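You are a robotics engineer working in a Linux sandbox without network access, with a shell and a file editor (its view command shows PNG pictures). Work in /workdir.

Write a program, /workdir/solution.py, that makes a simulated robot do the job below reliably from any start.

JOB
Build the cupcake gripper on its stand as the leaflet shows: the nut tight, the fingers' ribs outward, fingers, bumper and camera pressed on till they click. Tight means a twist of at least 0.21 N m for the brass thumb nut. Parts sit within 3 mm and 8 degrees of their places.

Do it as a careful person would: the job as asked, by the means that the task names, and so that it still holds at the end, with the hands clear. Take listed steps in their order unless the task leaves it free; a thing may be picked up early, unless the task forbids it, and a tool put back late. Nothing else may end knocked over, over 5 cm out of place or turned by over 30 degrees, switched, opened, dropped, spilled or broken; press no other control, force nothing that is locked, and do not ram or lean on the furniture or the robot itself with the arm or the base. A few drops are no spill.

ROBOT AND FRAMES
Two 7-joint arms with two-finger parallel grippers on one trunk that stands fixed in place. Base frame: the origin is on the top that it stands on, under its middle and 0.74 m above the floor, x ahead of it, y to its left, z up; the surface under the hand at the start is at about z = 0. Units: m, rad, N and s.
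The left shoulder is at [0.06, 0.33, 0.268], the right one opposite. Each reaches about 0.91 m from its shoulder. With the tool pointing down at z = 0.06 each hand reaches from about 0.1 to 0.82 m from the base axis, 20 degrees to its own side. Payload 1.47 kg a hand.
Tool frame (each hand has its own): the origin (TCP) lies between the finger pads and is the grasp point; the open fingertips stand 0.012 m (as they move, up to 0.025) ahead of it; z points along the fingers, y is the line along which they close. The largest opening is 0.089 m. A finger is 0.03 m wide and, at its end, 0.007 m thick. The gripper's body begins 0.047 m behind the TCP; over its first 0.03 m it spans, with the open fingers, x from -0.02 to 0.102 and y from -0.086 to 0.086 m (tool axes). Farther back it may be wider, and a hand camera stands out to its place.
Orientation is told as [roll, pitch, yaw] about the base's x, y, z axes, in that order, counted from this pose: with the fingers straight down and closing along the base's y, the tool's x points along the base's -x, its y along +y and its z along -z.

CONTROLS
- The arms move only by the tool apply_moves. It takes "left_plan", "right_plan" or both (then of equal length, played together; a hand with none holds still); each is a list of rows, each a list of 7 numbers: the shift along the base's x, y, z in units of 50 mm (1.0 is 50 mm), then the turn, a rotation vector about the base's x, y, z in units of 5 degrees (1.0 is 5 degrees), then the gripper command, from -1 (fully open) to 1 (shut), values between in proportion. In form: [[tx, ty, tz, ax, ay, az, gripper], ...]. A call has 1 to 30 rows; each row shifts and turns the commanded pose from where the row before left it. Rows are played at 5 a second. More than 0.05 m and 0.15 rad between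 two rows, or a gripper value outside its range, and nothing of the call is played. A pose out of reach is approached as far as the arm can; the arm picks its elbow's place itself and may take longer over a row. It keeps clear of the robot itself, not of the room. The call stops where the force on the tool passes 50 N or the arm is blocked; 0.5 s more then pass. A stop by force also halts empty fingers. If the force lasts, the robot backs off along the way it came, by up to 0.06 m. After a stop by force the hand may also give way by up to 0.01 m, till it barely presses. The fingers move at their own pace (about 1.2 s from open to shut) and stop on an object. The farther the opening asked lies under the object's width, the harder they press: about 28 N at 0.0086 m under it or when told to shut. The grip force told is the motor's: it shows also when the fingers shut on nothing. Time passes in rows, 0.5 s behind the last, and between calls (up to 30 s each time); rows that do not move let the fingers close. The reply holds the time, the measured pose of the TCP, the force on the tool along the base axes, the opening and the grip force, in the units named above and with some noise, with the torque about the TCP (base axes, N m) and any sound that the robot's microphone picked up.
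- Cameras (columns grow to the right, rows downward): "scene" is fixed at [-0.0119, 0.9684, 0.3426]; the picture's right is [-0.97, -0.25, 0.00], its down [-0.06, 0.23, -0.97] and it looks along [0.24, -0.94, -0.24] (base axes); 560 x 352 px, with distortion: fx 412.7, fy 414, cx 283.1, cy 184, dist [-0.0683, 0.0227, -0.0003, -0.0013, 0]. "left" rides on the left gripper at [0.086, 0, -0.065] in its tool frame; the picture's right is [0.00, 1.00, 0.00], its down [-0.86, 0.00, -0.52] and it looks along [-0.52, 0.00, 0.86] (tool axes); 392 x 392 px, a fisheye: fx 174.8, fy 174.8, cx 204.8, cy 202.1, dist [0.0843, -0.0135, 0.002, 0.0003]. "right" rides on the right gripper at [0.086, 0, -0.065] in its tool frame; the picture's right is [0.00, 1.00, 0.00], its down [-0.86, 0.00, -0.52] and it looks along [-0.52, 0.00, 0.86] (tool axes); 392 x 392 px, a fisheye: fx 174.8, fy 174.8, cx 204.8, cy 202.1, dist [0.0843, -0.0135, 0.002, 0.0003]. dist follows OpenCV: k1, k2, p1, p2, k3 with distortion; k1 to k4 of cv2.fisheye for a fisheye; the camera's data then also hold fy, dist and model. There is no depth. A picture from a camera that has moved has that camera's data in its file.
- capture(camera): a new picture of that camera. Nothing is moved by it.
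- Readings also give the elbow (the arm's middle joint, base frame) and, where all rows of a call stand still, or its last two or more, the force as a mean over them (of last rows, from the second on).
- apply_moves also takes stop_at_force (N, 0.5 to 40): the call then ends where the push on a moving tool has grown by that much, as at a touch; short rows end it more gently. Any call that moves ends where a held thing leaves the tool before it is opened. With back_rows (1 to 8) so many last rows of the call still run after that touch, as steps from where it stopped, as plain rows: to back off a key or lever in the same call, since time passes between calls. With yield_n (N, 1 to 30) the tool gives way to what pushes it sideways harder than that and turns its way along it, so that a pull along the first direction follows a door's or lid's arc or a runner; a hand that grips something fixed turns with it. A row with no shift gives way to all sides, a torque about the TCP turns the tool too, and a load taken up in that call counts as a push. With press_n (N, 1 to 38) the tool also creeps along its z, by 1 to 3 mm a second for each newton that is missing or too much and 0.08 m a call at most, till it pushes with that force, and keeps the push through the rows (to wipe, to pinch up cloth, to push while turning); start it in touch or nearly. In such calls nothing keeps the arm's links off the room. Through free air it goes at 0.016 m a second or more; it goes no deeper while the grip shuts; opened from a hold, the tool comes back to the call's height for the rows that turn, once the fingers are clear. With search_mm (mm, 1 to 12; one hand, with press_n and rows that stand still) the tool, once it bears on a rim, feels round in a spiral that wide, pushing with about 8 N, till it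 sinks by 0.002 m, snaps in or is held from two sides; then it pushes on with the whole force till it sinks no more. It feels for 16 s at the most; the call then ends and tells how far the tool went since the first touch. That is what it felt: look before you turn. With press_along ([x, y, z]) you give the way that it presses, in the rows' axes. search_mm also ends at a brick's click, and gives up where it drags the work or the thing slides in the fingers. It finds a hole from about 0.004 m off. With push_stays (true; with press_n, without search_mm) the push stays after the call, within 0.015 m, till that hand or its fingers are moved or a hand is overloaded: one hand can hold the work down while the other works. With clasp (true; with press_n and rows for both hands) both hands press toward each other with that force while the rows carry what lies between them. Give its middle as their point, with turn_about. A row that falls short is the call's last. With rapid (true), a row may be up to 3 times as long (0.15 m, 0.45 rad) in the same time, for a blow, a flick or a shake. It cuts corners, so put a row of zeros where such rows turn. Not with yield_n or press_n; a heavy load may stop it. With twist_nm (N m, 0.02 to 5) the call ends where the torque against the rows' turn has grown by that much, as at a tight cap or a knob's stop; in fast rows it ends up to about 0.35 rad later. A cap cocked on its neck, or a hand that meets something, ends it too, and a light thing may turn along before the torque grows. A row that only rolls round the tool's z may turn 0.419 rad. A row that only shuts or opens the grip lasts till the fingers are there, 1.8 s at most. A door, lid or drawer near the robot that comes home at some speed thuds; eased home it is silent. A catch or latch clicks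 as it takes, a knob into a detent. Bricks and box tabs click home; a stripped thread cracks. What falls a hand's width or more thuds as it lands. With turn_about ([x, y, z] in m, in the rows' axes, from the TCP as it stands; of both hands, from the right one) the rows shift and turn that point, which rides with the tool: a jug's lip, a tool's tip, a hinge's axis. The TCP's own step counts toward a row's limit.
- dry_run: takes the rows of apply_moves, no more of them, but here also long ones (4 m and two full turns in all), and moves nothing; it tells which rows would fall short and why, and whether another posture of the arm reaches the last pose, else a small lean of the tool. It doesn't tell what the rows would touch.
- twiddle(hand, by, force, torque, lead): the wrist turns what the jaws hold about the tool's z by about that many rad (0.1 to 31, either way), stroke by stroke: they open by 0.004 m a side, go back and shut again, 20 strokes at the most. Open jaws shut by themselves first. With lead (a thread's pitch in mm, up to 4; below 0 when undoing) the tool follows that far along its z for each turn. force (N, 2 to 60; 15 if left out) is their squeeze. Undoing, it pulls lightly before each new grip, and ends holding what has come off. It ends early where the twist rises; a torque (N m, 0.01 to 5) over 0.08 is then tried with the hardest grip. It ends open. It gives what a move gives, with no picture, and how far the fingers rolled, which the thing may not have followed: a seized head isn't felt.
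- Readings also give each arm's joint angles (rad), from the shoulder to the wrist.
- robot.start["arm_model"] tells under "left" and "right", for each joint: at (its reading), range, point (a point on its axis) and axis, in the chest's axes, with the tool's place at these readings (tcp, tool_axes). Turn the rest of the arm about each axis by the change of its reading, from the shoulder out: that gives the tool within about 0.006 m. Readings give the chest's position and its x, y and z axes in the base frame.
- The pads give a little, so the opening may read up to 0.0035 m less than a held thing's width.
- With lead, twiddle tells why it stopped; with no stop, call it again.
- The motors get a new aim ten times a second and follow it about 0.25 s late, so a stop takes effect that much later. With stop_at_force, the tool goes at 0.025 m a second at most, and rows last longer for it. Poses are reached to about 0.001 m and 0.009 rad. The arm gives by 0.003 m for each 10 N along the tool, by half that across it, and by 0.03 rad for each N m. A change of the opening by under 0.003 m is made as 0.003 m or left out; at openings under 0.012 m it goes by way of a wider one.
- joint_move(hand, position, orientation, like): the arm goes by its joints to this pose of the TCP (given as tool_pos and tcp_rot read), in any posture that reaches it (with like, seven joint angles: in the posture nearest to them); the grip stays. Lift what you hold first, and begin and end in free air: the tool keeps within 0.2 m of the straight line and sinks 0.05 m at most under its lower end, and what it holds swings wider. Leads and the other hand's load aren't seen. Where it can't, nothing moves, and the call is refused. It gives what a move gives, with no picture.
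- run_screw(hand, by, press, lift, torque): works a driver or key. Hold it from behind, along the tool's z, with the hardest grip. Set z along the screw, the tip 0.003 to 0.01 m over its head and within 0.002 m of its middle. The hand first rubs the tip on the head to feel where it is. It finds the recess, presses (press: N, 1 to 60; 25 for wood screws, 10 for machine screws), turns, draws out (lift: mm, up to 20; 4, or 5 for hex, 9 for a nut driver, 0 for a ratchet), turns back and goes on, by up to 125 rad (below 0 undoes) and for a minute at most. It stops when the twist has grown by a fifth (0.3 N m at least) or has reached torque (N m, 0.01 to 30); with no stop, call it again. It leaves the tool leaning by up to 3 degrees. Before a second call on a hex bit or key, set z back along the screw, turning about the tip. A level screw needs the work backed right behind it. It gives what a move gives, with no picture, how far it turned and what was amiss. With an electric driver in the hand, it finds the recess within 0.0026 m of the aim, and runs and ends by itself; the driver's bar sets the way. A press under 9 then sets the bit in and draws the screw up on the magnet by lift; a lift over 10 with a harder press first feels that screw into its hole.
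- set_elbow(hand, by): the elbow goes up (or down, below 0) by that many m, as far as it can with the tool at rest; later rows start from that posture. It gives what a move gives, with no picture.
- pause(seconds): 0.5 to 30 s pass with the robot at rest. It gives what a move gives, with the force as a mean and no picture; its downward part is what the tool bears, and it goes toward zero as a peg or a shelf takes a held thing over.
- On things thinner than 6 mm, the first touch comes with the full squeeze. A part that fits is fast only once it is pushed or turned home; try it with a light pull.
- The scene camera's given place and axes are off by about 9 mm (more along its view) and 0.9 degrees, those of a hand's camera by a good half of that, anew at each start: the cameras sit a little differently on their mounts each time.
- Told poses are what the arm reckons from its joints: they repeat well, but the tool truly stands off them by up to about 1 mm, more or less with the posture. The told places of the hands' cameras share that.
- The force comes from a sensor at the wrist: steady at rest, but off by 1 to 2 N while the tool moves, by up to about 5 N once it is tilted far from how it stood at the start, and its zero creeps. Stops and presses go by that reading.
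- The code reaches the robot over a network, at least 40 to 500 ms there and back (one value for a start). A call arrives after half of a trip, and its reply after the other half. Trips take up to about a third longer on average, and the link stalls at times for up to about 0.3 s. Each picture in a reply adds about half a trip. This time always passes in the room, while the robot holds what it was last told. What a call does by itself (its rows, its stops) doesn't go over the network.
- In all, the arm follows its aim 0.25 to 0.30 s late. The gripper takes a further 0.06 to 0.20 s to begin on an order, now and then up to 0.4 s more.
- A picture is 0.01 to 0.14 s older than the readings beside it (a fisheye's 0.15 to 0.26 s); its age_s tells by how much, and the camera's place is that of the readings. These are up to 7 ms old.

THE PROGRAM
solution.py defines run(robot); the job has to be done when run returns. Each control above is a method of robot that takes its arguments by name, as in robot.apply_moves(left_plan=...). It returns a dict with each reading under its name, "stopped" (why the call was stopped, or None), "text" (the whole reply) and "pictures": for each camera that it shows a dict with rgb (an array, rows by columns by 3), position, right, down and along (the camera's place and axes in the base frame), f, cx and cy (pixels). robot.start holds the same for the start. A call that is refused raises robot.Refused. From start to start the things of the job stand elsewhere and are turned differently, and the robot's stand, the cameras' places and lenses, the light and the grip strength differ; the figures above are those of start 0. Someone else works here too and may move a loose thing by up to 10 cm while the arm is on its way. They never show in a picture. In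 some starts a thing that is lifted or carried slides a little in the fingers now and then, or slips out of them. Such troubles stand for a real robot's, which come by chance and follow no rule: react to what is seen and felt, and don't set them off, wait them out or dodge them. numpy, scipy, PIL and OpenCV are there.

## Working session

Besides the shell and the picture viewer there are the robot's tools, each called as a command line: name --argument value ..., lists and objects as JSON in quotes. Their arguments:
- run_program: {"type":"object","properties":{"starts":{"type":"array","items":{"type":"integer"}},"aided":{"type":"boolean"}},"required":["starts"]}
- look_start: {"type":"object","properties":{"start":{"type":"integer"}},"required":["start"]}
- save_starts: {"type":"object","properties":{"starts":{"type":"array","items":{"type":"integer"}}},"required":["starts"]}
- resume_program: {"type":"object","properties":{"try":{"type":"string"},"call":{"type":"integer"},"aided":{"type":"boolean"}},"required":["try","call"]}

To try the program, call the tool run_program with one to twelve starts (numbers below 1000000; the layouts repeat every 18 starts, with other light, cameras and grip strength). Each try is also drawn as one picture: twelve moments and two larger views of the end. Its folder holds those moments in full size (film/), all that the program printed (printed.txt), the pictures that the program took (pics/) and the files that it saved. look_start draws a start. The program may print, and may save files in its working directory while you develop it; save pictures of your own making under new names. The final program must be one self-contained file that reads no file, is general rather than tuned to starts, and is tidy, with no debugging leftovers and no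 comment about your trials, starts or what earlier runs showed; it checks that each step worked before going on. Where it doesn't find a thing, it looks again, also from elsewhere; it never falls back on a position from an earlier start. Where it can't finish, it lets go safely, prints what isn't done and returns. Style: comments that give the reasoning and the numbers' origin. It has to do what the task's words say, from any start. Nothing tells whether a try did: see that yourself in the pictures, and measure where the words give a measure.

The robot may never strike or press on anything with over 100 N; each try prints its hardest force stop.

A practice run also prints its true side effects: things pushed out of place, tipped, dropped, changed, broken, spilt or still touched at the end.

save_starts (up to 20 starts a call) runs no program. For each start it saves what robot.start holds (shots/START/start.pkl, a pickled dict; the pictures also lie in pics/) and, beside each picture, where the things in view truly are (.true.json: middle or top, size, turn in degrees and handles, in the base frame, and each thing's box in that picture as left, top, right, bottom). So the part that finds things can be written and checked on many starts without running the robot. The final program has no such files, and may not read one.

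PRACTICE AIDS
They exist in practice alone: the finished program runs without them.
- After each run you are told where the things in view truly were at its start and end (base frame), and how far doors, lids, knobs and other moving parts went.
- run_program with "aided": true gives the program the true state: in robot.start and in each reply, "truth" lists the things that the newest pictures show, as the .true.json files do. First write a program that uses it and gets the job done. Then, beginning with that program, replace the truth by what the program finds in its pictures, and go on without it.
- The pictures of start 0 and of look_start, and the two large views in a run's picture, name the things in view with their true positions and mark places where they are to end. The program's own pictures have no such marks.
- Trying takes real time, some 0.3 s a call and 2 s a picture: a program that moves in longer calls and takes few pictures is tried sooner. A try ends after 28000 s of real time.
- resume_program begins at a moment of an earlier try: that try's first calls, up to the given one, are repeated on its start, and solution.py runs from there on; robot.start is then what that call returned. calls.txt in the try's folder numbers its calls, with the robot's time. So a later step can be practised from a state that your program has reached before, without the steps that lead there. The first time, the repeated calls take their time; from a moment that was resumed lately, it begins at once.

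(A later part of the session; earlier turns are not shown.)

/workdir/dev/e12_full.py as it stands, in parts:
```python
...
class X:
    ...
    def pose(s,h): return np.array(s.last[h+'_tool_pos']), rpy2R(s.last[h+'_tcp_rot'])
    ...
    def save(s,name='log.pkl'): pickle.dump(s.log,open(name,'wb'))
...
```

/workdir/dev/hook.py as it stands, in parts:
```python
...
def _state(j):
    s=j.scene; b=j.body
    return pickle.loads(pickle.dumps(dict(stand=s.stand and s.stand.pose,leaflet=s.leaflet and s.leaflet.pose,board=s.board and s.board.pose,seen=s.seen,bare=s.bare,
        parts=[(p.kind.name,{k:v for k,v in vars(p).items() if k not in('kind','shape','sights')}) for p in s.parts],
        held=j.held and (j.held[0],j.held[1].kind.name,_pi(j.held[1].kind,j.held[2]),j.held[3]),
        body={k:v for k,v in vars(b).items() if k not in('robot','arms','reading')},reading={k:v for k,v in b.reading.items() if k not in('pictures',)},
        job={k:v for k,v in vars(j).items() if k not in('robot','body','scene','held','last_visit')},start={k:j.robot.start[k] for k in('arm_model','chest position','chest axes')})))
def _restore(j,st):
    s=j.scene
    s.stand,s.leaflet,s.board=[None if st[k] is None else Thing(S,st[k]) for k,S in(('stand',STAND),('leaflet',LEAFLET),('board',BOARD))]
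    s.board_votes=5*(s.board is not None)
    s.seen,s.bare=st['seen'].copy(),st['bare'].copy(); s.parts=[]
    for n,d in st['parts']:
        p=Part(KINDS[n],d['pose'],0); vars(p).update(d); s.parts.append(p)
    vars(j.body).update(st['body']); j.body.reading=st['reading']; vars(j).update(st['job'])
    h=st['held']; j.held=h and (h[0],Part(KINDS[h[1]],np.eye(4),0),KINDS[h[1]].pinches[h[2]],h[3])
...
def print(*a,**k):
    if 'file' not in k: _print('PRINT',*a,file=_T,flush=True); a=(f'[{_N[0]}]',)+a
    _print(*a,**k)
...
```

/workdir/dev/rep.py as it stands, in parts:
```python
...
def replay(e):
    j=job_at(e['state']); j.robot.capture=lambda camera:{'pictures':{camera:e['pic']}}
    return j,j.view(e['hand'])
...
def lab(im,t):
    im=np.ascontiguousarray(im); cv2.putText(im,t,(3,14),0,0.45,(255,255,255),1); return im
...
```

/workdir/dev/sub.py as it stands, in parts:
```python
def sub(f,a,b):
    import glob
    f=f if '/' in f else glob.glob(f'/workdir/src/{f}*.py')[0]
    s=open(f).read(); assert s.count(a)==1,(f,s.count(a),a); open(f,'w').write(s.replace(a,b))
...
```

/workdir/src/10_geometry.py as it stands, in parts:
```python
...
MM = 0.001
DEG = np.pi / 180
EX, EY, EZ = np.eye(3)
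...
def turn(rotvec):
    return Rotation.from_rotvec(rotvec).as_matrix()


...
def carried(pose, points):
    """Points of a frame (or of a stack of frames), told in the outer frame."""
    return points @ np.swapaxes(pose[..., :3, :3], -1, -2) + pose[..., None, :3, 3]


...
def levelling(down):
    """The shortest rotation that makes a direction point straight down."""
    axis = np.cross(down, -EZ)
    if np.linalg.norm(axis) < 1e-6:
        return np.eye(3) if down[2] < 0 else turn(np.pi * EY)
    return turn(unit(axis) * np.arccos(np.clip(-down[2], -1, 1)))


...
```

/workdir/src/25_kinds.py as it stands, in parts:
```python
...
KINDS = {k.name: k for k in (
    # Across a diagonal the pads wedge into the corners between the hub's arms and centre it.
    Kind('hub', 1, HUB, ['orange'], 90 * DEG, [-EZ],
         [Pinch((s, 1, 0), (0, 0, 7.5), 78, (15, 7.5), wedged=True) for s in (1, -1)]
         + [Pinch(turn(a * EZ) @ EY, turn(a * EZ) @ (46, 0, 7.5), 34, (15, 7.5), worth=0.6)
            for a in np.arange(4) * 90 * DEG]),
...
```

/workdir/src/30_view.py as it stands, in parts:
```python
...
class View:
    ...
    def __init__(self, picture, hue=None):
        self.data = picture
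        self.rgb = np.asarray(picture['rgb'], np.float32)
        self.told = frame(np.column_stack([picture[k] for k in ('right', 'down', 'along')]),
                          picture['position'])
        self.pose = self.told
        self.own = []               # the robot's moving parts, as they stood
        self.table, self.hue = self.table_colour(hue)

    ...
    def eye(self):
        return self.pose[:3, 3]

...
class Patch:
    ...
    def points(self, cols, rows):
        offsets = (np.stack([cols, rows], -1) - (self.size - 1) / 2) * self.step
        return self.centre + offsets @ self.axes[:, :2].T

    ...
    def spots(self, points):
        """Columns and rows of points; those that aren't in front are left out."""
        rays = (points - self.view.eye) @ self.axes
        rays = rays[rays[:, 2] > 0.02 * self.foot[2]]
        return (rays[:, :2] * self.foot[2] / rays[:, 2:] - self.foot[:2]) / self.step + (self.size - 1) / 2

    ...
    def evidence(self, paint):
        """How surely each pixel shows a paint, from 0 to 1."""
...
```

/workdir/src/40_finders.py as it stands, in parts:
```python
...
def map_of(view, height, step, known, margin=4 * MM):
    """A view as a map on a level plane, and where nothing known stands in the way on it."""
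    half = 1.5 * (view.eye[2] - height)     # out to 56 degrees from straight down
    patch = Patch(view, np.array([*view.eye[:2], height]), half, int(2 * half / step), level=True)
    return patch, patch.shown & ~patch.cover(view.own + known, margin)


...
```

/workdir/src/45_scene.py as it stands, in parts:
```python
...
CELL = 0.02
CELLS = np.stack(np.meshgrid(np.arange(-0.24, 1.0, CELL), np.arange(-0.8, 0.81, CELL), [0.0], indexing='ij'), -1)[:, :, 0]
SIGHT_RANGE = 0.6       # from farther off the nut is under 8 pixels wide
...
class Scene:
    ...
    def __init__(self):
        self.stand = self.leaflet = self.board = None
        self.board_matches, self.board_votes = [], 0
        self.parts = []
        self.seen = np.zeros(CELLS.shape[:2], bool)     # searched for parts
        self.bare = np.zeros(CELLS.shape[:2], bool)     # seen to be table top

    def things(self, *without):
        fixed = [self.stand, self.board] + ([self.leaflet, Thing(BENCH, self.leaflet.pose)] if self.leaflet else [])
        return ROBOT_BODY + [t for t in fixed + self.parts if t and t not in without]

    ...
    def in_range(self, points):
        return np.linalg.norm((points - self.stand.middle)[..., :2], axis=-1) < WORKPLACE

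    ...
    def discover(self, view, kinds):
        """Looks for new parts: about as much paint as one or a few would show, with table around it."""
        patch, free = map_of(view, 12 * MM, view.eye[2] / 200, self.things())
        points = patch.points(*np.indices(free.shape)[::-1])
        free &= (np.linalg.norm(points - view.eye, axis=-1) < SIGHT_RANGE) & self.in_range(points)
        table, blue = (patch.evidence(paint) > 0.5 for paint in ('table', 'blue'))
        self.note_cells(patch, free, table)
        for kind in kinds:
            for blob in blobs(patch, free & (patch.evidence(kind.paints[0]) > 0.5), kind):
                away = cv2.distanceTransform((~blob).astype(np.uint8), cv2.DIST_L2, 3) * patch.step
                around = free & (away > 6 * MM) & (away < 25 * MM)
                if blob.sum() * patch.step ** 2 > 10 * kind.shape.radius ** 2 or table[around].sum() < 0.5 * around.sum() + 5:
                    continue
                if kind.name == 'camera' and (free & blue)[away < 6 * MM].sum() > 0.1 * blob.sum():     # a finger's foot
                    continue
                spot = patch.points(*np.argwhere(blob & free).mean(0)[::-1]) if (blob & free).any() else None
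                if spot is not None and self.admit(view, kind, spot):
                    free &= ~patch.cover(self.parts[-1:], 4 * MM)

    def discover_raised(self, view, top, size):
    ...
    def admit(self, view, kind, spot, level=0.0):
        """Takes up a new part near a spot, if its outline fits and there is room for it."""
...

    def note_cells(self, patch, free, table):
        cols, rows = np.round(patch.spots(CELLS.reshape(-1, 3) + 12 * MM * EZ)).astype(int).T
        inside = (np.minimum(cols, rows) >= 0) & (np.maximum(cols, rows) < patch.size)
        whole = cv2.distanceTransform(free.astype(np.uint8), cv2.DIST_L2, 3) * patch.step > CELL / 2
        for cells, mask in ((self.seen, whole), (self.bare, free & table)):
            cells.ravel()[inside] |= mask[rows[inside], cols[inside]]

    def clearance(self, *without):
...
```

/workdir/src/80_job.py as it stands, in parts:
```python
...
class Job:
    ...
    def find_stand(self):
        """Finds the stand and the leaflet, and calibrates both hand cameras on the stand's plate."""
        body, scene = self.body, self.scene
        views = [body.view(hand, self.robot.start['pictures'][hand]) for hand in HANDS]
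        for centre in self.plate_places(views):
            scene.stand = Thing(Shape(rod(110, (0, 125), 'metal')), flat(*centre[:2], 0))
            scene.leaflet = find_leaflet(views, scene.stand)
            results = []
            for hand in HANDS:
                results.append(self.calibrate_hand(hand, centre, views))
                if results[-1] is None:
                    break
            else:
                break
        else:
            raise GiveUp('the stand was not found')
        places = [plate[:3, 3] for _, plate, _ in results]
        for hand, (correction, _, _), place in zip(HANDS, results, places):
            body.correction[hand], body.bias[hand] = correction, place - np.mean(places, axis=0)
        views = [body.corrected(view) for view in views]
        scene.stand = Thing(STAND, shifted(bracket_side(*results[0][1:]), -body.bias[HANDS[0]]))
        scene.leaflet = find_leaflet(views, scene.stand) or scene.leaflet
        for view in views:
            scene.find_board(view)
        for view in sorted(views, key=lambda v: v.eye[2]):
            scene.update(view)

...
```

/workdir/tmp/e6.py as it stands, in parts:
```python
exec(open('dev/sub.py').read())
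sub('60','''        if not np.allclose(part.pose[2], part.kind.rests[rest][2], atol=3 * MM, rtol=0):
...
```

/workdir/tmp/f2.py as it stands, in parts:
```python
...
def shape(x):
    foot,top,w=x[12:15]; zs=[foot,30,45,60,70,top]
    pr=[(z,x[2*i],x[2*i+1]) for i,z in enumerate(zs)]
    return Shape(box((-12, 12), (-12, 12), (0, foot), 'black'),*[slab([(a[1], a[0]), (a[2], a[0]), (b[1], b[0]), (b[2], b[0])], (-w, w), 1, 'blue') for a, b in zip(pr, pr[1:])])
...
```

View /workdir/tmp/v94.png

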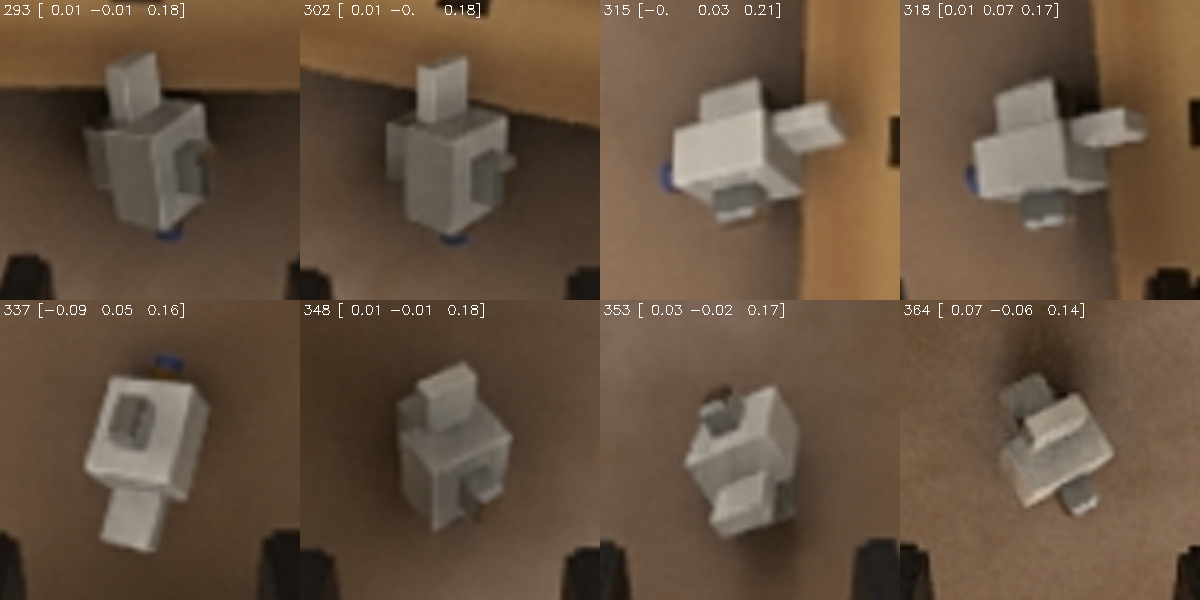

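```bash
cd /workdir; export OMP_NUM_THREADS=1; cat > tmp/r1.py <<'E'
exec(open('dev/rep.py').read())
for name in ('mount','finger','hub'):
    k=KINDS[name]; arms=k.shape.corners-k.mass_centre; seen=[]
    print(name)
    for down in ConvexHull(arms).equations[:,:3]:
        if any(down@d>0.9999 for d in seen): continue
        seen.append(down); h=(arms@down).max()
        def lift(by): return (arms@(np.array([turn(by*DEG*turn(a*EZ)@EX)@-EZ for a in np.arange(0,360,5)*DEG])@levelling(down)).T).max(0).min()-h
        L=[round(1000*lift(b),2) for b in (0.5,2,5,8,10,15)]
        if L[0]>-0.03: print('  up',(-down).round(2),'tilt %.0f h %.1f'%(np.arccos(-down[2])/DEG,h*1000),L)
import re
for f in sorted(glob.glob('runs/0[2-4]*/trace.txt')):
    t=set(re.findall(r'mount@\S+ \S+ \S+ y\S+ r(\d) d\S+ (?:by \S+ )? truth\S+ \S+ \S+ yaw\S+ tilt(\d+)',open(f).read()))
    t={x for x in t if x[1] not in('0','1','2')}
    if t: print(f,sorted(t))
E
python3 tmp/r1.py
```

```text
mount
  up [-0.72  0.52  0.45] tilt 63 h 18.9 [np.float64(0.01), np.float64(0.01), np.float64(-0.01), np.float64(-0.08), np.float64(-0.16), np.float64(-0.46)]
  up [-0.63 -0.27 -0.73] tilt 137 h 19.6 [np.float64(0.02), np.float64(0.06), np.float64(0.1), np.float64(0.08), np.float64(0.04), np.float64(-0.16)]
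  up [ 0.61  0.3  -0.73] tilt 137 h 18.4 [np.float64(0.01), np.float64(0.04), np.float64(0.05), np.float64(0.02), np.float64(-0.04), np.float64(-0.26)]
  up [-0.63  0.27 -0.73] tilt 137 h 19.6 [np.float64(0.02), np.float64(0.06), np.float64(0.1), np.float64(0.08), np.float64(0.04), np.float64(-0.16)]
  up [ 0.61 -0.3  -0.73] tilt 137 h 18.4 [np.float64(0.01), np.float64(0.04), np.float64(0.05), np.float64(0.02), np.float64(-0.04), np.float64(-0.26)]
  up [-0.72 -0.52  0.45] tilt 63 h 18.9 [np.float64(0.01), np.float64(0.01), np.float64(-0.01), np.float64(-0.08), np.float64(-0.16), np.float64(-0.46)]
  up [ 0. -1.  0.] tilt 90 h 11.8 [np.float64(0.05), np.float64(0.19), np.float64(0.45), np.float64(0.67), np.float64(0.8), np.float64(1.06)]
  up [-0.68 -0.74 -0.  ] tilt 90 h 18.2 [np.float64(-0.02), np.float64(-0.09), np.float64(-0.26), np.float64(-0.47), np.float64(-0.65), np.float64(-1.17)]
  up [ 1. -0. -0.] tilt 90 h 26.9 [np.float64(0.0), np.float64(-0.0), np.float64(-0.07), np.float64(-0.21), np.float64(-0.34), np.float64(-0.82)]
  up [0.   0.91 0.4 ] tilt 66 h 13.0 [np.float64(-0.0), np.float64(-0.02), np.float64(-0.08), np.float64(-0.18), np.float64(-0.27), np.float64(-0.54)]
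  up [-1. -0. -0.] tilt 90 h 23.6 [np.float64(0.0), np.float64(0.01), np.float64(-0.04), np.float64(-0.14), np.float64(-0.25), np.float64(-0.64)]
  up [-0.65 -0.   -0.76] tilt 140 h 19.4 [np.float64(0.03), np.float64(0.13), np.float64(0.27), np.float64(0.37), np.float64(0.4), np.float64(0.38)]
  up [-0.  1. -0.] tilt 90 h 11.8 [np.float64(0.05), np.float64(0.19), np.float64(0.45), np.float64(0.67), np.float64(0.8), np.float64(1.06)]
  up [-0.    0.76 -0.65] tilt 131 h 15.7 [np.float64(-0.0), np.float64(-0.02), np.float64(-0.08), np.float64(-0.18), np.float64(-0.27), np.float64(-0.58)]
  up [-0.68  0.74  0.  ] tilt 90 h 18.2 [np.float64(-0.02), np.float64(-0.09), np.float64(-0.26), np.float64(-0.47), np.float64(-0.65), np.float64(-1.17)]
  up [ 0.65 -0.   -0.76] tilt 139 h 17.9 [np.float64(0.04), np.float64(0.16), np.float64(0.35), np.float64(0.49), np.float64(0.56), np.float64(0.62)]
  up [ 0.  0. -1.] tilt 180 h 19.4 [np.float64(0.03), np.float64(0.13), np.float64(0.27), np.float64(0.37), np.float64(0.4), np.float64(0.38)]
  up [ 0.   -0.76 -0.65] tilt 131 h 15.7 [np.float64(-0.0), np.float64(-0.02), np.float64(-0.08), np.float64(-0.18), np.float64(-0.27), np.float64(-0.58)]
  up [0.56 0.   0.83] tilt 34 h 19.8 [np.float64(0.03), np.float64(0.13), np.float64(0.27), np.float64(0.36), np.float64(0.39), np.float64(0.35)]
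  up [-0. -0.  1.] tilt 0 h 18.6 [np.float64(0.05), np.float64(0.2), np.float64(0.45), np.float64(0.65), np.float64(0.76), np.float64(0.92)]
  up [-0.   -0.91  0.4 ] tilt 66 h 13.0 [np.float64(-0.0), np.float64(-0.02), np.float64(-0.08), np.float64(-0.18), np.float64(-0.27), np.float64(-0.54)]
  up [-0.8 -0.   0.6] tilt 53 h 19.2 [np.float64(0.04), np.float64(0.17), np.float64(0.38), np.float64(0.54), np.float64(0.61), np.float64(0.69)]
finger
  up [-0.58  0.8  -0.18] tilt 100 h 14.5 [np.float64(-0.0), np.float64(-0.02), np.float64(-0.08), np.float64(-0.18), np.float64(-0.27), np.float64(-0.56)]
  up [-0.58 -0.8  -0.18] tilt 100 h 14.5 [np.float64(-0.0), np.float64(-0.02), np.float64(-0.08), np.float64(-0.18), np.float64(-0.27), np.float64(-0.56)]
  up [ 1.   -0.    0.07] tilt 86 h 10.8 [np.float64(0.1), np.float64(0.41), np.float64(1.0), np.float64(1.56), np.float64(1.92), np.float64(2.74)]
  up [ 0.  0. -1.] tilt 180 h 44.2 [np.float64(-0.02), np.float64(-0.11), np.float64(-0.37), np.float64(-0.76), np.float64(-1.08), np.float64(-2.12)]
  up [0. 0. 1.] tilt 0 h 32.8 [np.float64(0.07), np.float64(0.28), np.float64(0.62), np.float64(0.87), np.float64(0.99), np.float64(1.1)]
  up [-0.    1.   -0.03] tilt 92 h 11.3 [np.float64(0.08), np.float64(0.31), np.float64(0.76), np.float64(1.17), np.float64(1.42), np.float64(1.99)]
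  up [ 0.   -1.   -0.03] tilt 92 h 11.3 [np.float64(0.08), np.float64(0.31), np.float64(0.76), np.float64(1.17), np.float64(1.42), np.float64(1.99)]
  up [-0.97 -0.   -0.24] tilt 104 h 9.8 [np.float64(0.09), np.float64(0.37), np.float64(0.91), np.float64(1.41), np.float64(1.73), np.float64(2.47)]
hub
  up [ 1. -0. -0.] tilt 90 h 62.5 [np.float64(0.06), np.float64(0.22), np.float64(0.42), np.float64(0.44), np.float64(0.35), np.float64(-0.19)]
  up [-1.  0.  0.] tilt 90 h 62.5 [np.float64(0.06), np.float64(0.22), np.float64(0.42), np.float64(0.44), np.float64(0.35), np.float64(-0.19)]
  up [-0.71  0.71 -0.  ] tilt 90 h 56.2 [np.float64(0.06), np.float64(0.23), np.float64(0.44), np.float64(0.5), np.float64(0.45), np.float64(0.03)]
  up [0.71 0.71 0.  ] tilt 90 h 56.2 [np.float64(0.06), np.float64(0.23), np.float64(0.44), np.float64(0.5), np.float64(0.45), np.float64(0.03)]
  up [ 0.  1. -0.] tilt 90 h 62.5 [np.float64(0.06), np.float64(0.22), np.float64(0.42), np.float64(0.44), np.float64(0.35), np.float64(-0.19)]
  up [ 0. -0. -1.] tilt 180 h 7.5 [np.float64(0.49), np.float64(1.96), np.float64(4.87), np.float64(7.75), np.float64(9.65), np.float64(14.29)]
  up [ 0.71 -0.71 -0.  ] tilt 90 h 56.2 [np.float64(0.06), np.float64(0.23), np.float64(0.44), np.float64(0.5), np.float64(0.45), np.float64(0.03)]
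  up [0. 0. 1.] tilt 0 h 7.5 [np.float64(0.49), np.float64(1.96), np.float64(4.87), np.float64(7.75), np.float64(9.65), np.float64(14.29)]
  up [ 0. -1.  0.] tilt 90 h 62.5 [np.float64(0.06), np.float64(0.22), np.float64(0.42), np.float64(0.44), np.float64(0.35), np.float64(-0.19)]
  up [-0.71 -0.71 -0.  ] tilt 90 h 56.2 [np.float64(0.06), np.float64(0.23), np.float64(0.44), np.float64(0.5), np.float64(0.45), np.float64(0.03)]
runs/020_start19/trace.txt [('0', '6')]
runs/023_start50/trace.txt [('0', '90'), ('3', '90')]
runs/024_start37/trace.txt [('0', '6')]
runs/024_start43/trace.txt [('0', '90'), ('1', '90')]
runs/026_start55/trace.txt [('0', '6')]
runs/026_start60/trace.txt [('6', '33')]
runs/033_start73/trace.txt [('0', '6')]
runs/034_start79/trace.txt [('0', '62')]
runs/034_start89/trace.txt [('0', '33')]
runs/034_start91/trace.txt [('0', '6')]
runs/035_start97/trace.txt [('0', '33'), ('6', '33')]
runs/036_start109/trace.txt [('0', '6'), ('7', '6')]
runs/039_start100/trace.txt [('0', '90'), ('1', '90')]
runs/039_start102/trace.txt [('0', '136'), ('0', '141'), ('0', '90'), ('1', '90')]
runs/039_start103/trace.txt [('0', '141'), ('0', '33'), ('7', '141')]
runs/039_start108/trace.txt [('0', '62')]
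runs/039_start109/trace.txt [('0', '6'), ('0', '90')]
runs/040_start90/trace.txt [('0', '141'), ('4', '141'), ('6', '33')]
runs/040_start91/trace.txt [('0', '6'), ('7', '6')]
runs/040_start92/trace.txt [('0', '57'), ('0', '90'), ('1', '90'), ('3', '90'), ('7', '57')]
runs/040_start94/trace.txt [('0', '56'), ('0', '57'), ('0', '90'), ('2', '57'), ('3', '90'), ('6', '56'), ('7', '56'), ('7', '57')]
runs/040_start96/trace.txt [('6', '33')]
```

```bash
cd /workdir; cp -r src bak/src_040; cat dev/sub.py; grep -n "bare" src/*.py dev/*.py | grep -v "30_view"; cat > tmp/e1.py <<'E'
exec(open('dev/sub.py').read())
sub('45',"""        self.bare = np.zeros(CELLS.shape[:2], bool)     # seen to be table top
""","""        self.votes = np.zeros(CELLS.shape[:2], int)     # pictures that showed table top, less those that didn't

    @property
    def bare(self):
        return self.votes > 0
""")
sub('45',"""                spot = patch.points(*np.argwhere(blob & free).mean(0)[::-1]) if (blob & free).any() else None
                if spot is not None and self.admit(view, kind, spot):
""","""                spot = patch.points(*np.argwhere(blob & free).mean(0)[::-1]) if (blob & free).any() else None
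                on_table = spot is not None and self.bare[np.linalg.norm(CELLS - spot, axis=-1) < kind.shape.radius + 0.03].any()
                if on_table and self.admit(view, kind, spot):
""")
sub('45',"""    def note_cells(self, patch, free, table):
        cols, rows = np.round(patch.spots(CELLS.reshape(-1, 3) + 12 * MM * EZ)).astype(int).T
        inside = (np.minimum(cols, rows) >= 0) & (np.maximum(cols, rows) < patch.size)
        whole = cv2.distanceTransform(free.astype(np.uint8), cv2.DIST_L2, 3) * patch.step > CELL / 2
        for cells, mask in ((self.seen, whole), (self.bare, free & table)):
            cells.ravel()[inside] |= mask[rows[inside], cols[inside]]
""","""    def note_cells(self, patch, free, brown):
        \"\"\"A lamp's glare gives the floor the table's colour, with a white spot in it. So brown
        only counts as table where it joins the stand's surroundings or table that is known.\"\"\"
        cols, rows = np.round(patch.spots(CELLS.reshape(-1, 3) + 12 * MM * EZ)).astype(int).T.reshape(2, *self.seen.shape)
        inside = (np.minimum(cols, rows) >= 0) & (np.maximum(cols, rows) < patch.size)
        at = rows[inside], cols[inside]
        known = self.bare | (np.linalg.norm(CELLS - self.stand.pose[:3, 3], axis=-1) < 0.16)
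        areas = ndimage.label(ndimage.binary_opening(free & brown, iterations=2))[0][at]
        joined = np.isin(areas, areas[known[inside]]) & (areas > 0)
        whole = cv2.distanceTransform(free.astype(np.uint8), cv2.DIST_L2, 3) * patch.step > CELL / 2
        self.seen[inside] |= whole[at] & (joined | (areas == 0))
        self.votes[inside] += joined.astype(int) - (free & ~brown)[at]
""")
E
python3 tmp/e1.py
sed -i "s/seen=s.seen,bare=s.bare,/seen=s.seen,bare=s.bare,votes=s.votes,/; s/s.seen,s.bare=st\['seen'\].copy(),st\['bare'\].copy(); /s.seen,s.votes=st['seen'].copy(),st.get('votes',st['bare']).astype(int); /" dev/hook.py; grep -n "votes" dev/hook.py | cut -c1-220
```

```text
def sub(f,a,b):
    import glob
    f=f if '/' in f else glob.glob(f'/workdir/src/{f}*.py')[0]
    s=open(f).read(); assert s.count(a)==1,(f,s.count(a),a); open(f,'w').write(s.replace(a,b))
def between(f,a,b,new):
    import glob
    f=f if '/' in f else glob.glob(f'/workdir/src/{f}*.py')[0]
    s=open(f).read(); i=s.index(a); j=s.index(b,i) if b else len(s); open(f,'w').write(s[:i]+new+s[j:])
src/45_scene.py:30:        self.bare = np.zeros(CELLS.shape[:2], bool)     # seen to be table top
src/45_scene.py:218:        for cells, mask in ((self.seen, whole), (self.bare, free & table)):
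src/45_scene.py:230:        on_table = ndimage.binary_erosion(ndimage.binary_fill_holes(self.bare | (room < 0.04)), iterations=3)
src/80_job.py:195:                wanted = ~scene.seen & (scene.clearance() > 0.015) & ndimage.binary_dilation(scene.bare, iterations=10)
dev/hook.py:33:    return pickle.loads(pickle.dumps(dict(stand=s.stand and s.stand.pose,leaflet=s.leaflet and s.leaflet.pose,board=s.board and s.board.pose,seen=s.seen,bare=s.bare,
dev/hook.py:42:    s.seen,s.bare=st['seen'].copy(),st['bare'].copy(); s.parts=[]
dev/plantest.py:18:    s.bare=(L[...,0]<0.4)&(abs(L[...,1])<0.55)&(L[...,0]>-0.5)
33:    return pickle.loads(pickle.dumps(dict(stand=s.stand and s.stand.pose,leaflet=s.leaflet and s.leaflet.pose,board=s.board and s.board.pose,seen=s.seen,bare=s.bare,votes=s.votes,
41:    s.board_votes=5*(s.board is not None)
42:    s.seen,s.votes=st['seen'].copy(),st.get('votes',st['bare']).astype(int); s.parts=[]
```

```bash
cd /workdir; export OMP_NUM_THREADS=1; ls -d runs/*/ | wc -l; ls runs/*/dev.pkl | cut -d/ -f2 | cut -d_ -f1 | uniq -c | tail -12; cat > tmp/votes.py <<'E'
exec(open('dev/rep.py').read())
import sys
from PIL import Image
runs=sorted(glob.glob('runs/04[0]_*/dev.pkl')+glob.glob('runs/039_*/dev.pkl')+glob.glob('runs/036_*/dev.pkl'))[int(sys.argv[1])::2]
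ims=[]
for f in runs:
    D=pickle.load(open(f,'rb')); L=D['log']
    first=next(i for i,e in enumerate(L) if e['state']['parts']); ref=L[first]['state']
    sc=None; bad=[];nv=0
    pre=sorted(range(first),key=lambda i:L[i]['pic']['position'][2])
    for i in pre+list(range(first,len(L))):
        e=L[i]; st=e['state']
        if i<first:
            st={**st,'stand':ref['stand'],'leaflet':ref['leaflet'],'board':ref['board'],'body':{**st['body'],'correction':ref['body']['correction'],'bias':ref['body']['bias']}}
        j,v=replay({**e,'state':st}); s=j.scene
        if sc is not None: s.votes=sc.votes; s.seen=sc.seen
        else: s.votes[:]=0; s.seen[:]=False
        sc=s
        patch, free = map_of(v, 12 * MM, v.eye[2] / 200, s.things())
        points = patch.points(*np.indices(free.shape)[::-1])
        free &= (np.linalg.norm(points - v.eye, axis=-1) < SIGHT_RANGE) & s.in_range(points)
        s.note_cells(patch,free,patch.evidence('table')>0.5)
        if i==pre[-1]: early=s.votes.copy(); seen0=s.seen.copy()
        if i>=pre[-1] and i+1<len(L) or i==pre[-1]:
            nxt=L[max(i+1,first)]['state']['parts']; old=[] if i<first else st['parts']
            for n,d in nxt:
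                if not d['fitted'] and not any(n==m and np.linalg.norm(d['pose'][:3,3]-o['pose'][:3,3])<0.05 for m,o in old):
                    c=carried(d['pose'],KINDS[n].shape.middle)[0]*(1,1,0)+(0,0,0.012)
                    ok=s.bare[np.linalg.norm(CELLS-c,axis=-1)<KINDS[n].shape.radius+0.03].any(); nv+=1
                    if not ok: bad.append((e['n'],n,c[:2].round(2).tolist()))
    print(f.split('/')[1],nv,bad,flush=True)
    a=np.dstack([st['bare']*0.8,sc.votes>0,early>0]); ims.append(lab(cv2.resize((a*255).astype('u1'),(243,186),interpolation=0),f.split('/')[1]))
while len(ims)%5: ims.append(ims[0]*0)
Image.fromarray(np.vstack([np.hstack(ims[i:i+5]) for i in range(0,len(ims),5)])).save(f'tmp/votes{sys.argv[1]}.png')
E
python3 tmp/votes.py 0 > tmp/o0.txt 2>&1 & python3 tmp/votes.py 1 > tmp/o1.txt 2>&1; wait; cat tmp/o0.txt tmp/o1.txt | cut -c1-400
```

```text
174
      1 022
     12 023
     12 024
     12 026
     12 032
     12 033
     12 034
      3 035
     12 036
      2 038
     10 039
      8 040
036_start100 192 [(38, 'disc', [0.19, -0.29]), (38, 'bumper', [0.33, -0.14]), (38, 'camera', [0.34, -0.06]), (38, 'finger', [0.23, -0.02]), (38, 'finger', [0.14, -0.07]), (44, 'disc', [0.19, -0.29]), (44, 'finger', [0.14, -0.07]), (26, 'finger', [0.14, -0.07])]
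036_start102 193 [(29, 'mount', [0.37, 0.33]), (29, 'nut', [0.11, 0.56]), (29, 'finger', [0.02, 0.19]), (29, 'mount', [0.49, 0.49]), (29, 'mount', [0.69, 0.24]), (38, 'nut', [0.11, 0.56]), (38, 'mount', [0.49, 0.49]), (38, 'mount', [0.69, 0.24]), (6, 'nut', [0.11, 0.56]), (32, 'nut', [0.11, 0.56]), (35, 'nut', [0.11, 0.56]), (26, 'nut', [0.11, 0.56]), (41, 'nut', [0.11, 0.56]), (8, 'nut', [0.11, 0
036_start104 203 [(8, 'nut', [0.38, -0.54]), (24, 'nut', [0.38, -0.54]), (12, 'nut', [0.38, -0.54]), (28, 'nut', [0.38, -0.54]), (4, 'nut', [0.38, -0.54]), (6, 'nut', [0.38, -0.54]), (26, 'nut', [0.38, -0.54]), (32, 'nut', [0.38, -0.54]), (30, 'nut', [0.38, -0.54]), (34, 'nut', [0.38, -0.54]), (14, 'nut', [0.38, -0.54]), (10, 'nut', [0.38, -0.54])]
036_start106 178 [(33, 'bumper', [0.16, -0.34]), (33, 'mount', [0.14, 0.02]), (33, 'mount', [0.19, 0.14]), (31, 'mount', [0.14, 0.02]), (31, 'mount', [0.19, 0.14])]
036_start108 198 [(37, 'disc', [0.12, -0.04]), (37, 'mount', [0.12, 0.46]), (37, 'finger', [0.35, -0.36]), (31, 'mount', [0.12, 0.46]), (26, 'mount', [0.12, 0.46]), (10, 'mount', [0.12, 0.46]), (6, 'mount', [0.12, 0.46]), (35, 'mount', [0.12, 0.46]), (8, 'mount', [0.12, 0.46]), (14, 'mount', [0.12, 0.46])]
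036_start98 189 [(27, 'mount', [0.07, 0.13]), (27, 'disc', [0.18, -0.14]), (27, 'mount', [0.15, 0.47]), (27, 'camera', [0.09, -0.12]), (27, 'finger', [0.38, -0.28]), (27, 'bumper', [0.25, -0.31]), (27, 'nut', [0.41, -0.38]), (31, 'mount', [0.15, 0.47]), (31, 'bumper', [0.25, -0.31]), (31, 'nut', [0.41, -0.38]), (38, 'mount', [0.15, 0.47]), (38, 'bumper', [0.25, -0.31]), (38, 'nut', [0.41, -0.38]),
039_start100 185 [(39, 'disc', [0.19, -0.29]), (39, 'mount', [0.82, 0.19]), (39, 'mount', [0.9, -0.15]), (39, 'finger', [0.14, -0.07]), (33, 'disc', [0.19, -0.29]), (33, 'finger', [0.14, -0.07])]
039_start102 188 [(22, 'mount', [0.37, 0.33]), (22, 'nut', [0.1, 0.56]), (22, 'finger', [0.02, 0.19]), (22, 'mount', [0.49, 0.48]), (22, 'mount', [0.69, 0.24]), (37, 'mount', [0.37, 0.33]), (37, 'nut', [0.1, 0.56]), (37, 'mount', [0.49, 0.48]), (37, 'mount', [0.69, 0.24]), (40, 'nut', [0.1, 0.56]), (40, 'mount', [0.49, 0.48]), (40, 'mount', [0.69, 0.24]), (15, 'nut', [0.1, 0.56]), (15, 'mount', [0
039_start104 229 [(14, 'hub', [0.39, 0.19]), (14, 'mount', [0.17, 0.16]), (14, 'nut', [0.38, -0.54]), (8, 'nut', [0.38, -0.54]), (24, 'nut', [0.38, -0.54]), (6, 'nut', [0.38, -0.54]), (10, 'nut', [0.38, -0.54]), (30, 'nut', [0.38, -0.54]), (39, 'nut', [0.38, -0.54]), (27, 'nut', [0.38, -0.54]), (4, 'nut', [0.38, -0.54]), (36, 'nut', [0.38, -0.54]), (12, 'nut', [0.38, -0.54]), (33, 'nut', [0.38, -0
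039_start106 169 [(31, 'hub', [0.45, 0.13]), (31, 'mount', [0.14, 0.01]), (31, 'mount', [0.33, 0.22]), (31, 'mount', [0.19, 0.14]), (25, 'mount', [0.33, 0.22])]
039_start108 196 [(39, 'nut', [0.51, -0.17]), (39, 'bumper', [0.42, -0.17]), (39, 'mount', [0.12, 0.46]), (39, 'finger', [0.35, -0.36]), (41, 'mount', [0.12, 0.46]), (41, 'finger', [0.35, -0.36]), (31, 'mount', [0.12, 0.46]), (31, 'finger', [0.35, -0.36]), (37, 'finger', [0.35, -0.36]), (9, 'finger', [0.35, -0.36]), (6, 'finger', [0.35, -0.36]), (15, 'finger', [0.35, -0.36]), (22, 'finger', [0.35,
040_start90 201 [(32, 'nut', [0.51, -0.17]), (32, 'finger', [0.35, -0.36]), (30, 'finger', [0.35, -0.36]), (34, 'finger', [0.35, -0.36]), (36, 'finger', [0.35, -0.36]), (8, 'finger', [0.35, -0.36]), (10, 'finger', [0.35, -0.36]), (17, 'finger', [0.35, -0.36]), (12, 'finger', [0.35, -0.36]), (26, 'finger', [0.35, -0.36]), (6, 'finger', [0.35, -0.36]), (14, 'finger', [0.35, -0.36]), (28, 'finger', [
040_start92 181 [(32, 'hub', [0.43, 0.27]), (32, 'mount', [0.17, 0.21]), (32, 'camera', [0.4, -0.47]), (30, 'mount', [0.17, 0.21]), (30, 'camera', [0.4, -0.47]), (40, 'camera', [0.4, -0.47]), (9, 'camera', [0.4, -0.47]), (34, 'camera', [0.4, -0.47]), (11, 'camera', [0.4, -0.47]), (36, 'camera', [0.4, -0.47]), (19, 'camera', [0.4, -0.47]), (38, 'camera', [0.4, -0.47]), (15, 'camera', [0.4, -0.47]),
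040_start94 191 [(5, 'bumper', [0.51, -0.43]), (5, 'hub', [0.4, 0.19]), (5, 'mount', [0.17, 0.15]), (5, 'finger', [0.21, -0.47]), (5, 'finger', [0.41, -0.47]), (36, 'finger', [0.21, -0.47]), (36, 'finger', [0.41, -0.47])]
040_start96 211 [(35, 'mount', [0.09, 0.06]), (35, 'hub', [0.32, 0.18]), (35, 'mount', [0.38, 0.29]), (33, 'hub', [0.32, 0.18]), (33, 'mount', [0.38, 0.29]), (5, 'hub', [0.32, 0.18]), (5, 'mount', [0.38, 0.29]), (11, 'mount', [0.38, 0.29]), (29, 'mount', [0.38, 0.29])]
036_start101 196 [(38, 'mount', [0.13, -0.16]), (38, 'nut', [-0.11, -0.36]), (38, 'finger', [0.45, -0.36]), (38, 'nut', [0.66, -0.02]), (38, 'nut', [-0.07, -0.3]), (30, 'nut', [-0.11, -0.36]), (30, 'nut', [0.66, -0.02]), (34, 'nut', [-0.11, -0.36]), (34, 'nut', [0.66, -0.02]), (28, 'nut', [-0.11, -0.36]), (28, 'nut', [0.66, -0.02]), (32, 'nut', [-0.11, -0.36]), (32, 'nut', [0.66, -0.02]), (16, 'nu
036_start103 203 [(44, 'disc', [0.57, -0.36]), (44, 'nut', [0.3, -0.23]), (44, 'bumper', [0.41, -0.29]), (44, 'finger', [0.15, -0.23]), (40, 'disc', [0.57, -0.36])]
036_start105 224 [(15, 'finger', [0.78, -0.24]), (15, 'mount', [0.04, 0.14]), (15, 'mount', [0.02, -0.18]), (15, 'mount', [0.14, 0.21]), (15, 'nut', [0.03, -0.51]), (15, 'nut', [0.06, -0.44]), (15, 'nut', [0.45, 0.38]), (25, 'mount', [0.04, 0.14]), (25, 'mount', [0.02, -0.18]), (25, 'nut', [0.03, -0.51]), (25, 'nut', [0.06, -0.44]), (25, 'nut', [0.45, 0.38]), (35, 'mount', [0.04, 0.14]), (35, 'mou
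036_start107 189 [(35, 'mount', [0.35, 0.42]), (35, 'mount', [0.1, 0.43])]
036_start109 179 [(33, 'mount', [0.11, 0.2]), (33, 'mount', [0.14, 0.07]), (33, 'mount', [0.3, 0.21]), (33, 'finger', [0.21, -0.49]), (19, 'finger', [0.21, -0.49])]
036_start99 178 [(31, 'mount', [0.09, 0.15]), (59, 'nut', [-0.11, -0.29]), (146, 'nut', [-0.16, -0.32])]
039_start101 186 [(44, 'mount', [0.13, -0.16]), (44, 'finger', [0.45, -0.36]), (44, 'nut', [0.66, -0.02]), (44, 'nut', [-0.11, -0.37]), (44, 'nut', [-0.06, -0.31]), (28, 'finger', [0.45, -0.36]), (28, 'nut', [0.66, -0.02]), (28, 'nut', [-0.11, -0.37]), (28, 'nut', [-0.06, -0.31]), (31, 'nut', [0.66, -0.02]), (31, 'nut', [-0.11, -0.37]), (31, 'nut', [-0.06, -0.31]), (40, 'nut', [0.66, -0.02]), (40,
039_start103 204 [(40, 'mount', [0.54, 0.26]), (40, 'disc', [0.57, -0.36]), (44, 'disc', [0.57, -0.36]), (42, 'disc', [0.57, -0.36])]
039_start105 213 [(34, 'mount', [0.14, 0.21]), (34, 'nut', [0.02, -0.51]), (34, 'mount', [0.04, 0.14]), (34, 'mount', [0.02, -0.18]), (34, 'nut', [0.02, -0.47]), (34, 'nut', [0.45, 0.38]), (31, 'nut', [0.02, -0.51]), (31, 'mount', [0.04, 0.14]), (31, 'mount', [0.02, -0.18]), (31, 'nut', [0.02, -0.47]), (31, 'nut', [0.45, 0.38]), (40, 'nut', [0.02, -0.51]), (40, 'mount', [0.04, 0.14]), (40, 'mount'
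039_start107 185 [(28, 'mount', [0.35, 0.42]), (28, 'mount', [0.1, 0.43])]
039_start109 170 [(34, 'mount', [0.3, 0.21]), (34, 'mount', [0.11, 0.2]), (34, 'mount', [0.14, 0.07]), (34, 'finger', [0.21, -0.49]), (15, 'mount', [0.3, 0.21]), (15, 'finger', [0.21, -0.49]), (31, 'finger', [0.21, -0.49]), (13, 'finger', [0.21, -0.49])]
040_start91 205 [(27, 'nut', [0.28, -0.35]), (27, 'bumper', [0.36, -0.36]), (27, 'finger', [0.43, -0.39]), (27, 'finger', [0.21, -0.49])]
040_start93 200 [(18, 'mount', [0.41, 0.39]), (33, 'mount', [0.41, 0.39]), (288, 'camera', [-0.16, 0.08])]
040_start95 202 [(39, 'camera', [0.26, -0.39]), (39, 'finger', [0.41, -0.44]), (30, 'camera', [0.26, -0.39]), (30, 'finger', [0.41, -0.44]), (36, 'finger', [0.41, -0.44]), (42, 'finger', [0.41, -0.44]), (45, 'finger', [0.41, -0.44])]
040_start97 225 [(13, 'finger', [0.27, -0.2]), (13, 'bumper', [0.23, 0.12]), (303, 'mount', [0.75, 0.55]), (312, 'mount', [0.69, 0.55]), (357, 'mount', [0.82, 0.52]), (360, 'mount', [0.78, 0.55]), (360, 'mount', [0.75, 0.55]), (389, 'mount', [0.34, 0.53]), (389, 'nut', [0.39, 0.54]), (392, 'mount', [0.4, 0.53]), (395, 'mount', [0.44, 0.55]), (395, 'mount', [0.47, 0.55]), (409, 'mount', [0.51, 0.49
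```

```bash
cd /workdir; export OMP_NUM_THREADS=1; sed -i 's/if i>=pre\[-1\] and i+1<len(L) or i==pre\[-1\]:/if i>=first and i+1<len(L) or i==pre[-1]:/' tmp/votes.py; python3 tmp/votes.py 0 > tmp/o0.txt 2>&1 & python3 tmp/votes.py 1 > tmp/o1.txt 2>&1; wait; cat tmp/o0.txt tmp/o1.txt | tr -d "' " | cut -c1-200
```

```text
036_start10023[]
036_start10225[(0,nut,[0.11,0.56]),(67,nut,[0.09,0.48])]
036_start10447[]
036_start10622[]
036_start10829[]
036_start9820[]
039_start10016[]
039_start10220[(0,nut,[0.1,0.56]),(69,nut,[0.09,0.49]),(125,nut,[0.03,0.48])]
039_start10449[(168,nut,[-0.17,0.18]),(168,nut,[-0.13,0.15]),(168,nut,[-0.2,0.15]),(168,nut,[-0.14,0.11]),(168,nut,[-0.19,0.06]),(168,nut,[-0.17,0.03]),(196,mount,[-0.15,0.14])]
039_start10613[]
039_start10814[]
040_start9032[]
040_start9225[]
040_start9422[]
040_start9642[]
036_start10128[(0,nut,[-0.11,-0.36]),(0,nut,[-0.07,-0.3]),(80,nut,[-0.13,-0.27])]
036_start10321[]
036_start10532[(0,nut,[0.03,-0.51]),(0,nut,[0.06,-0.44]),(120,nut,[0.06,-0.44])]
036_start10720[]
036_start10923[]
036_start9922[(59,nut,[-0.11,-0.29]),(146,nut,[-0.16,-0.32])]
039_start10118[(0,nut,[-0.11,-0.37]),(0,nut,[-0.06,-0.31]),(88,nut,[-0.13,-0.27]),(138,nut,[-0.19,-0.24])]
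039_start10322[]
039_start10521[(0,nut,[0.02,-0.51]),(0,nut,[0.02,-0.47])]
039_start10716[]
039_start10914[]
040_start9136[]
040_start9331[(288,camera,[-0.16,0.08])]
040_start9533[]
040_start9781[(303,mount,[0.75,0.55]),(312,mount,[0.69,0.55]),(357,mount,[0.82,0.52]),(360,mount,[0.78,0.55]),(360,mount,[0.75,0.55]),(389,mount,[0.34,0.53]),(389,nut,[0.39,0.54]),(392,mount,[0.4,0.53
```

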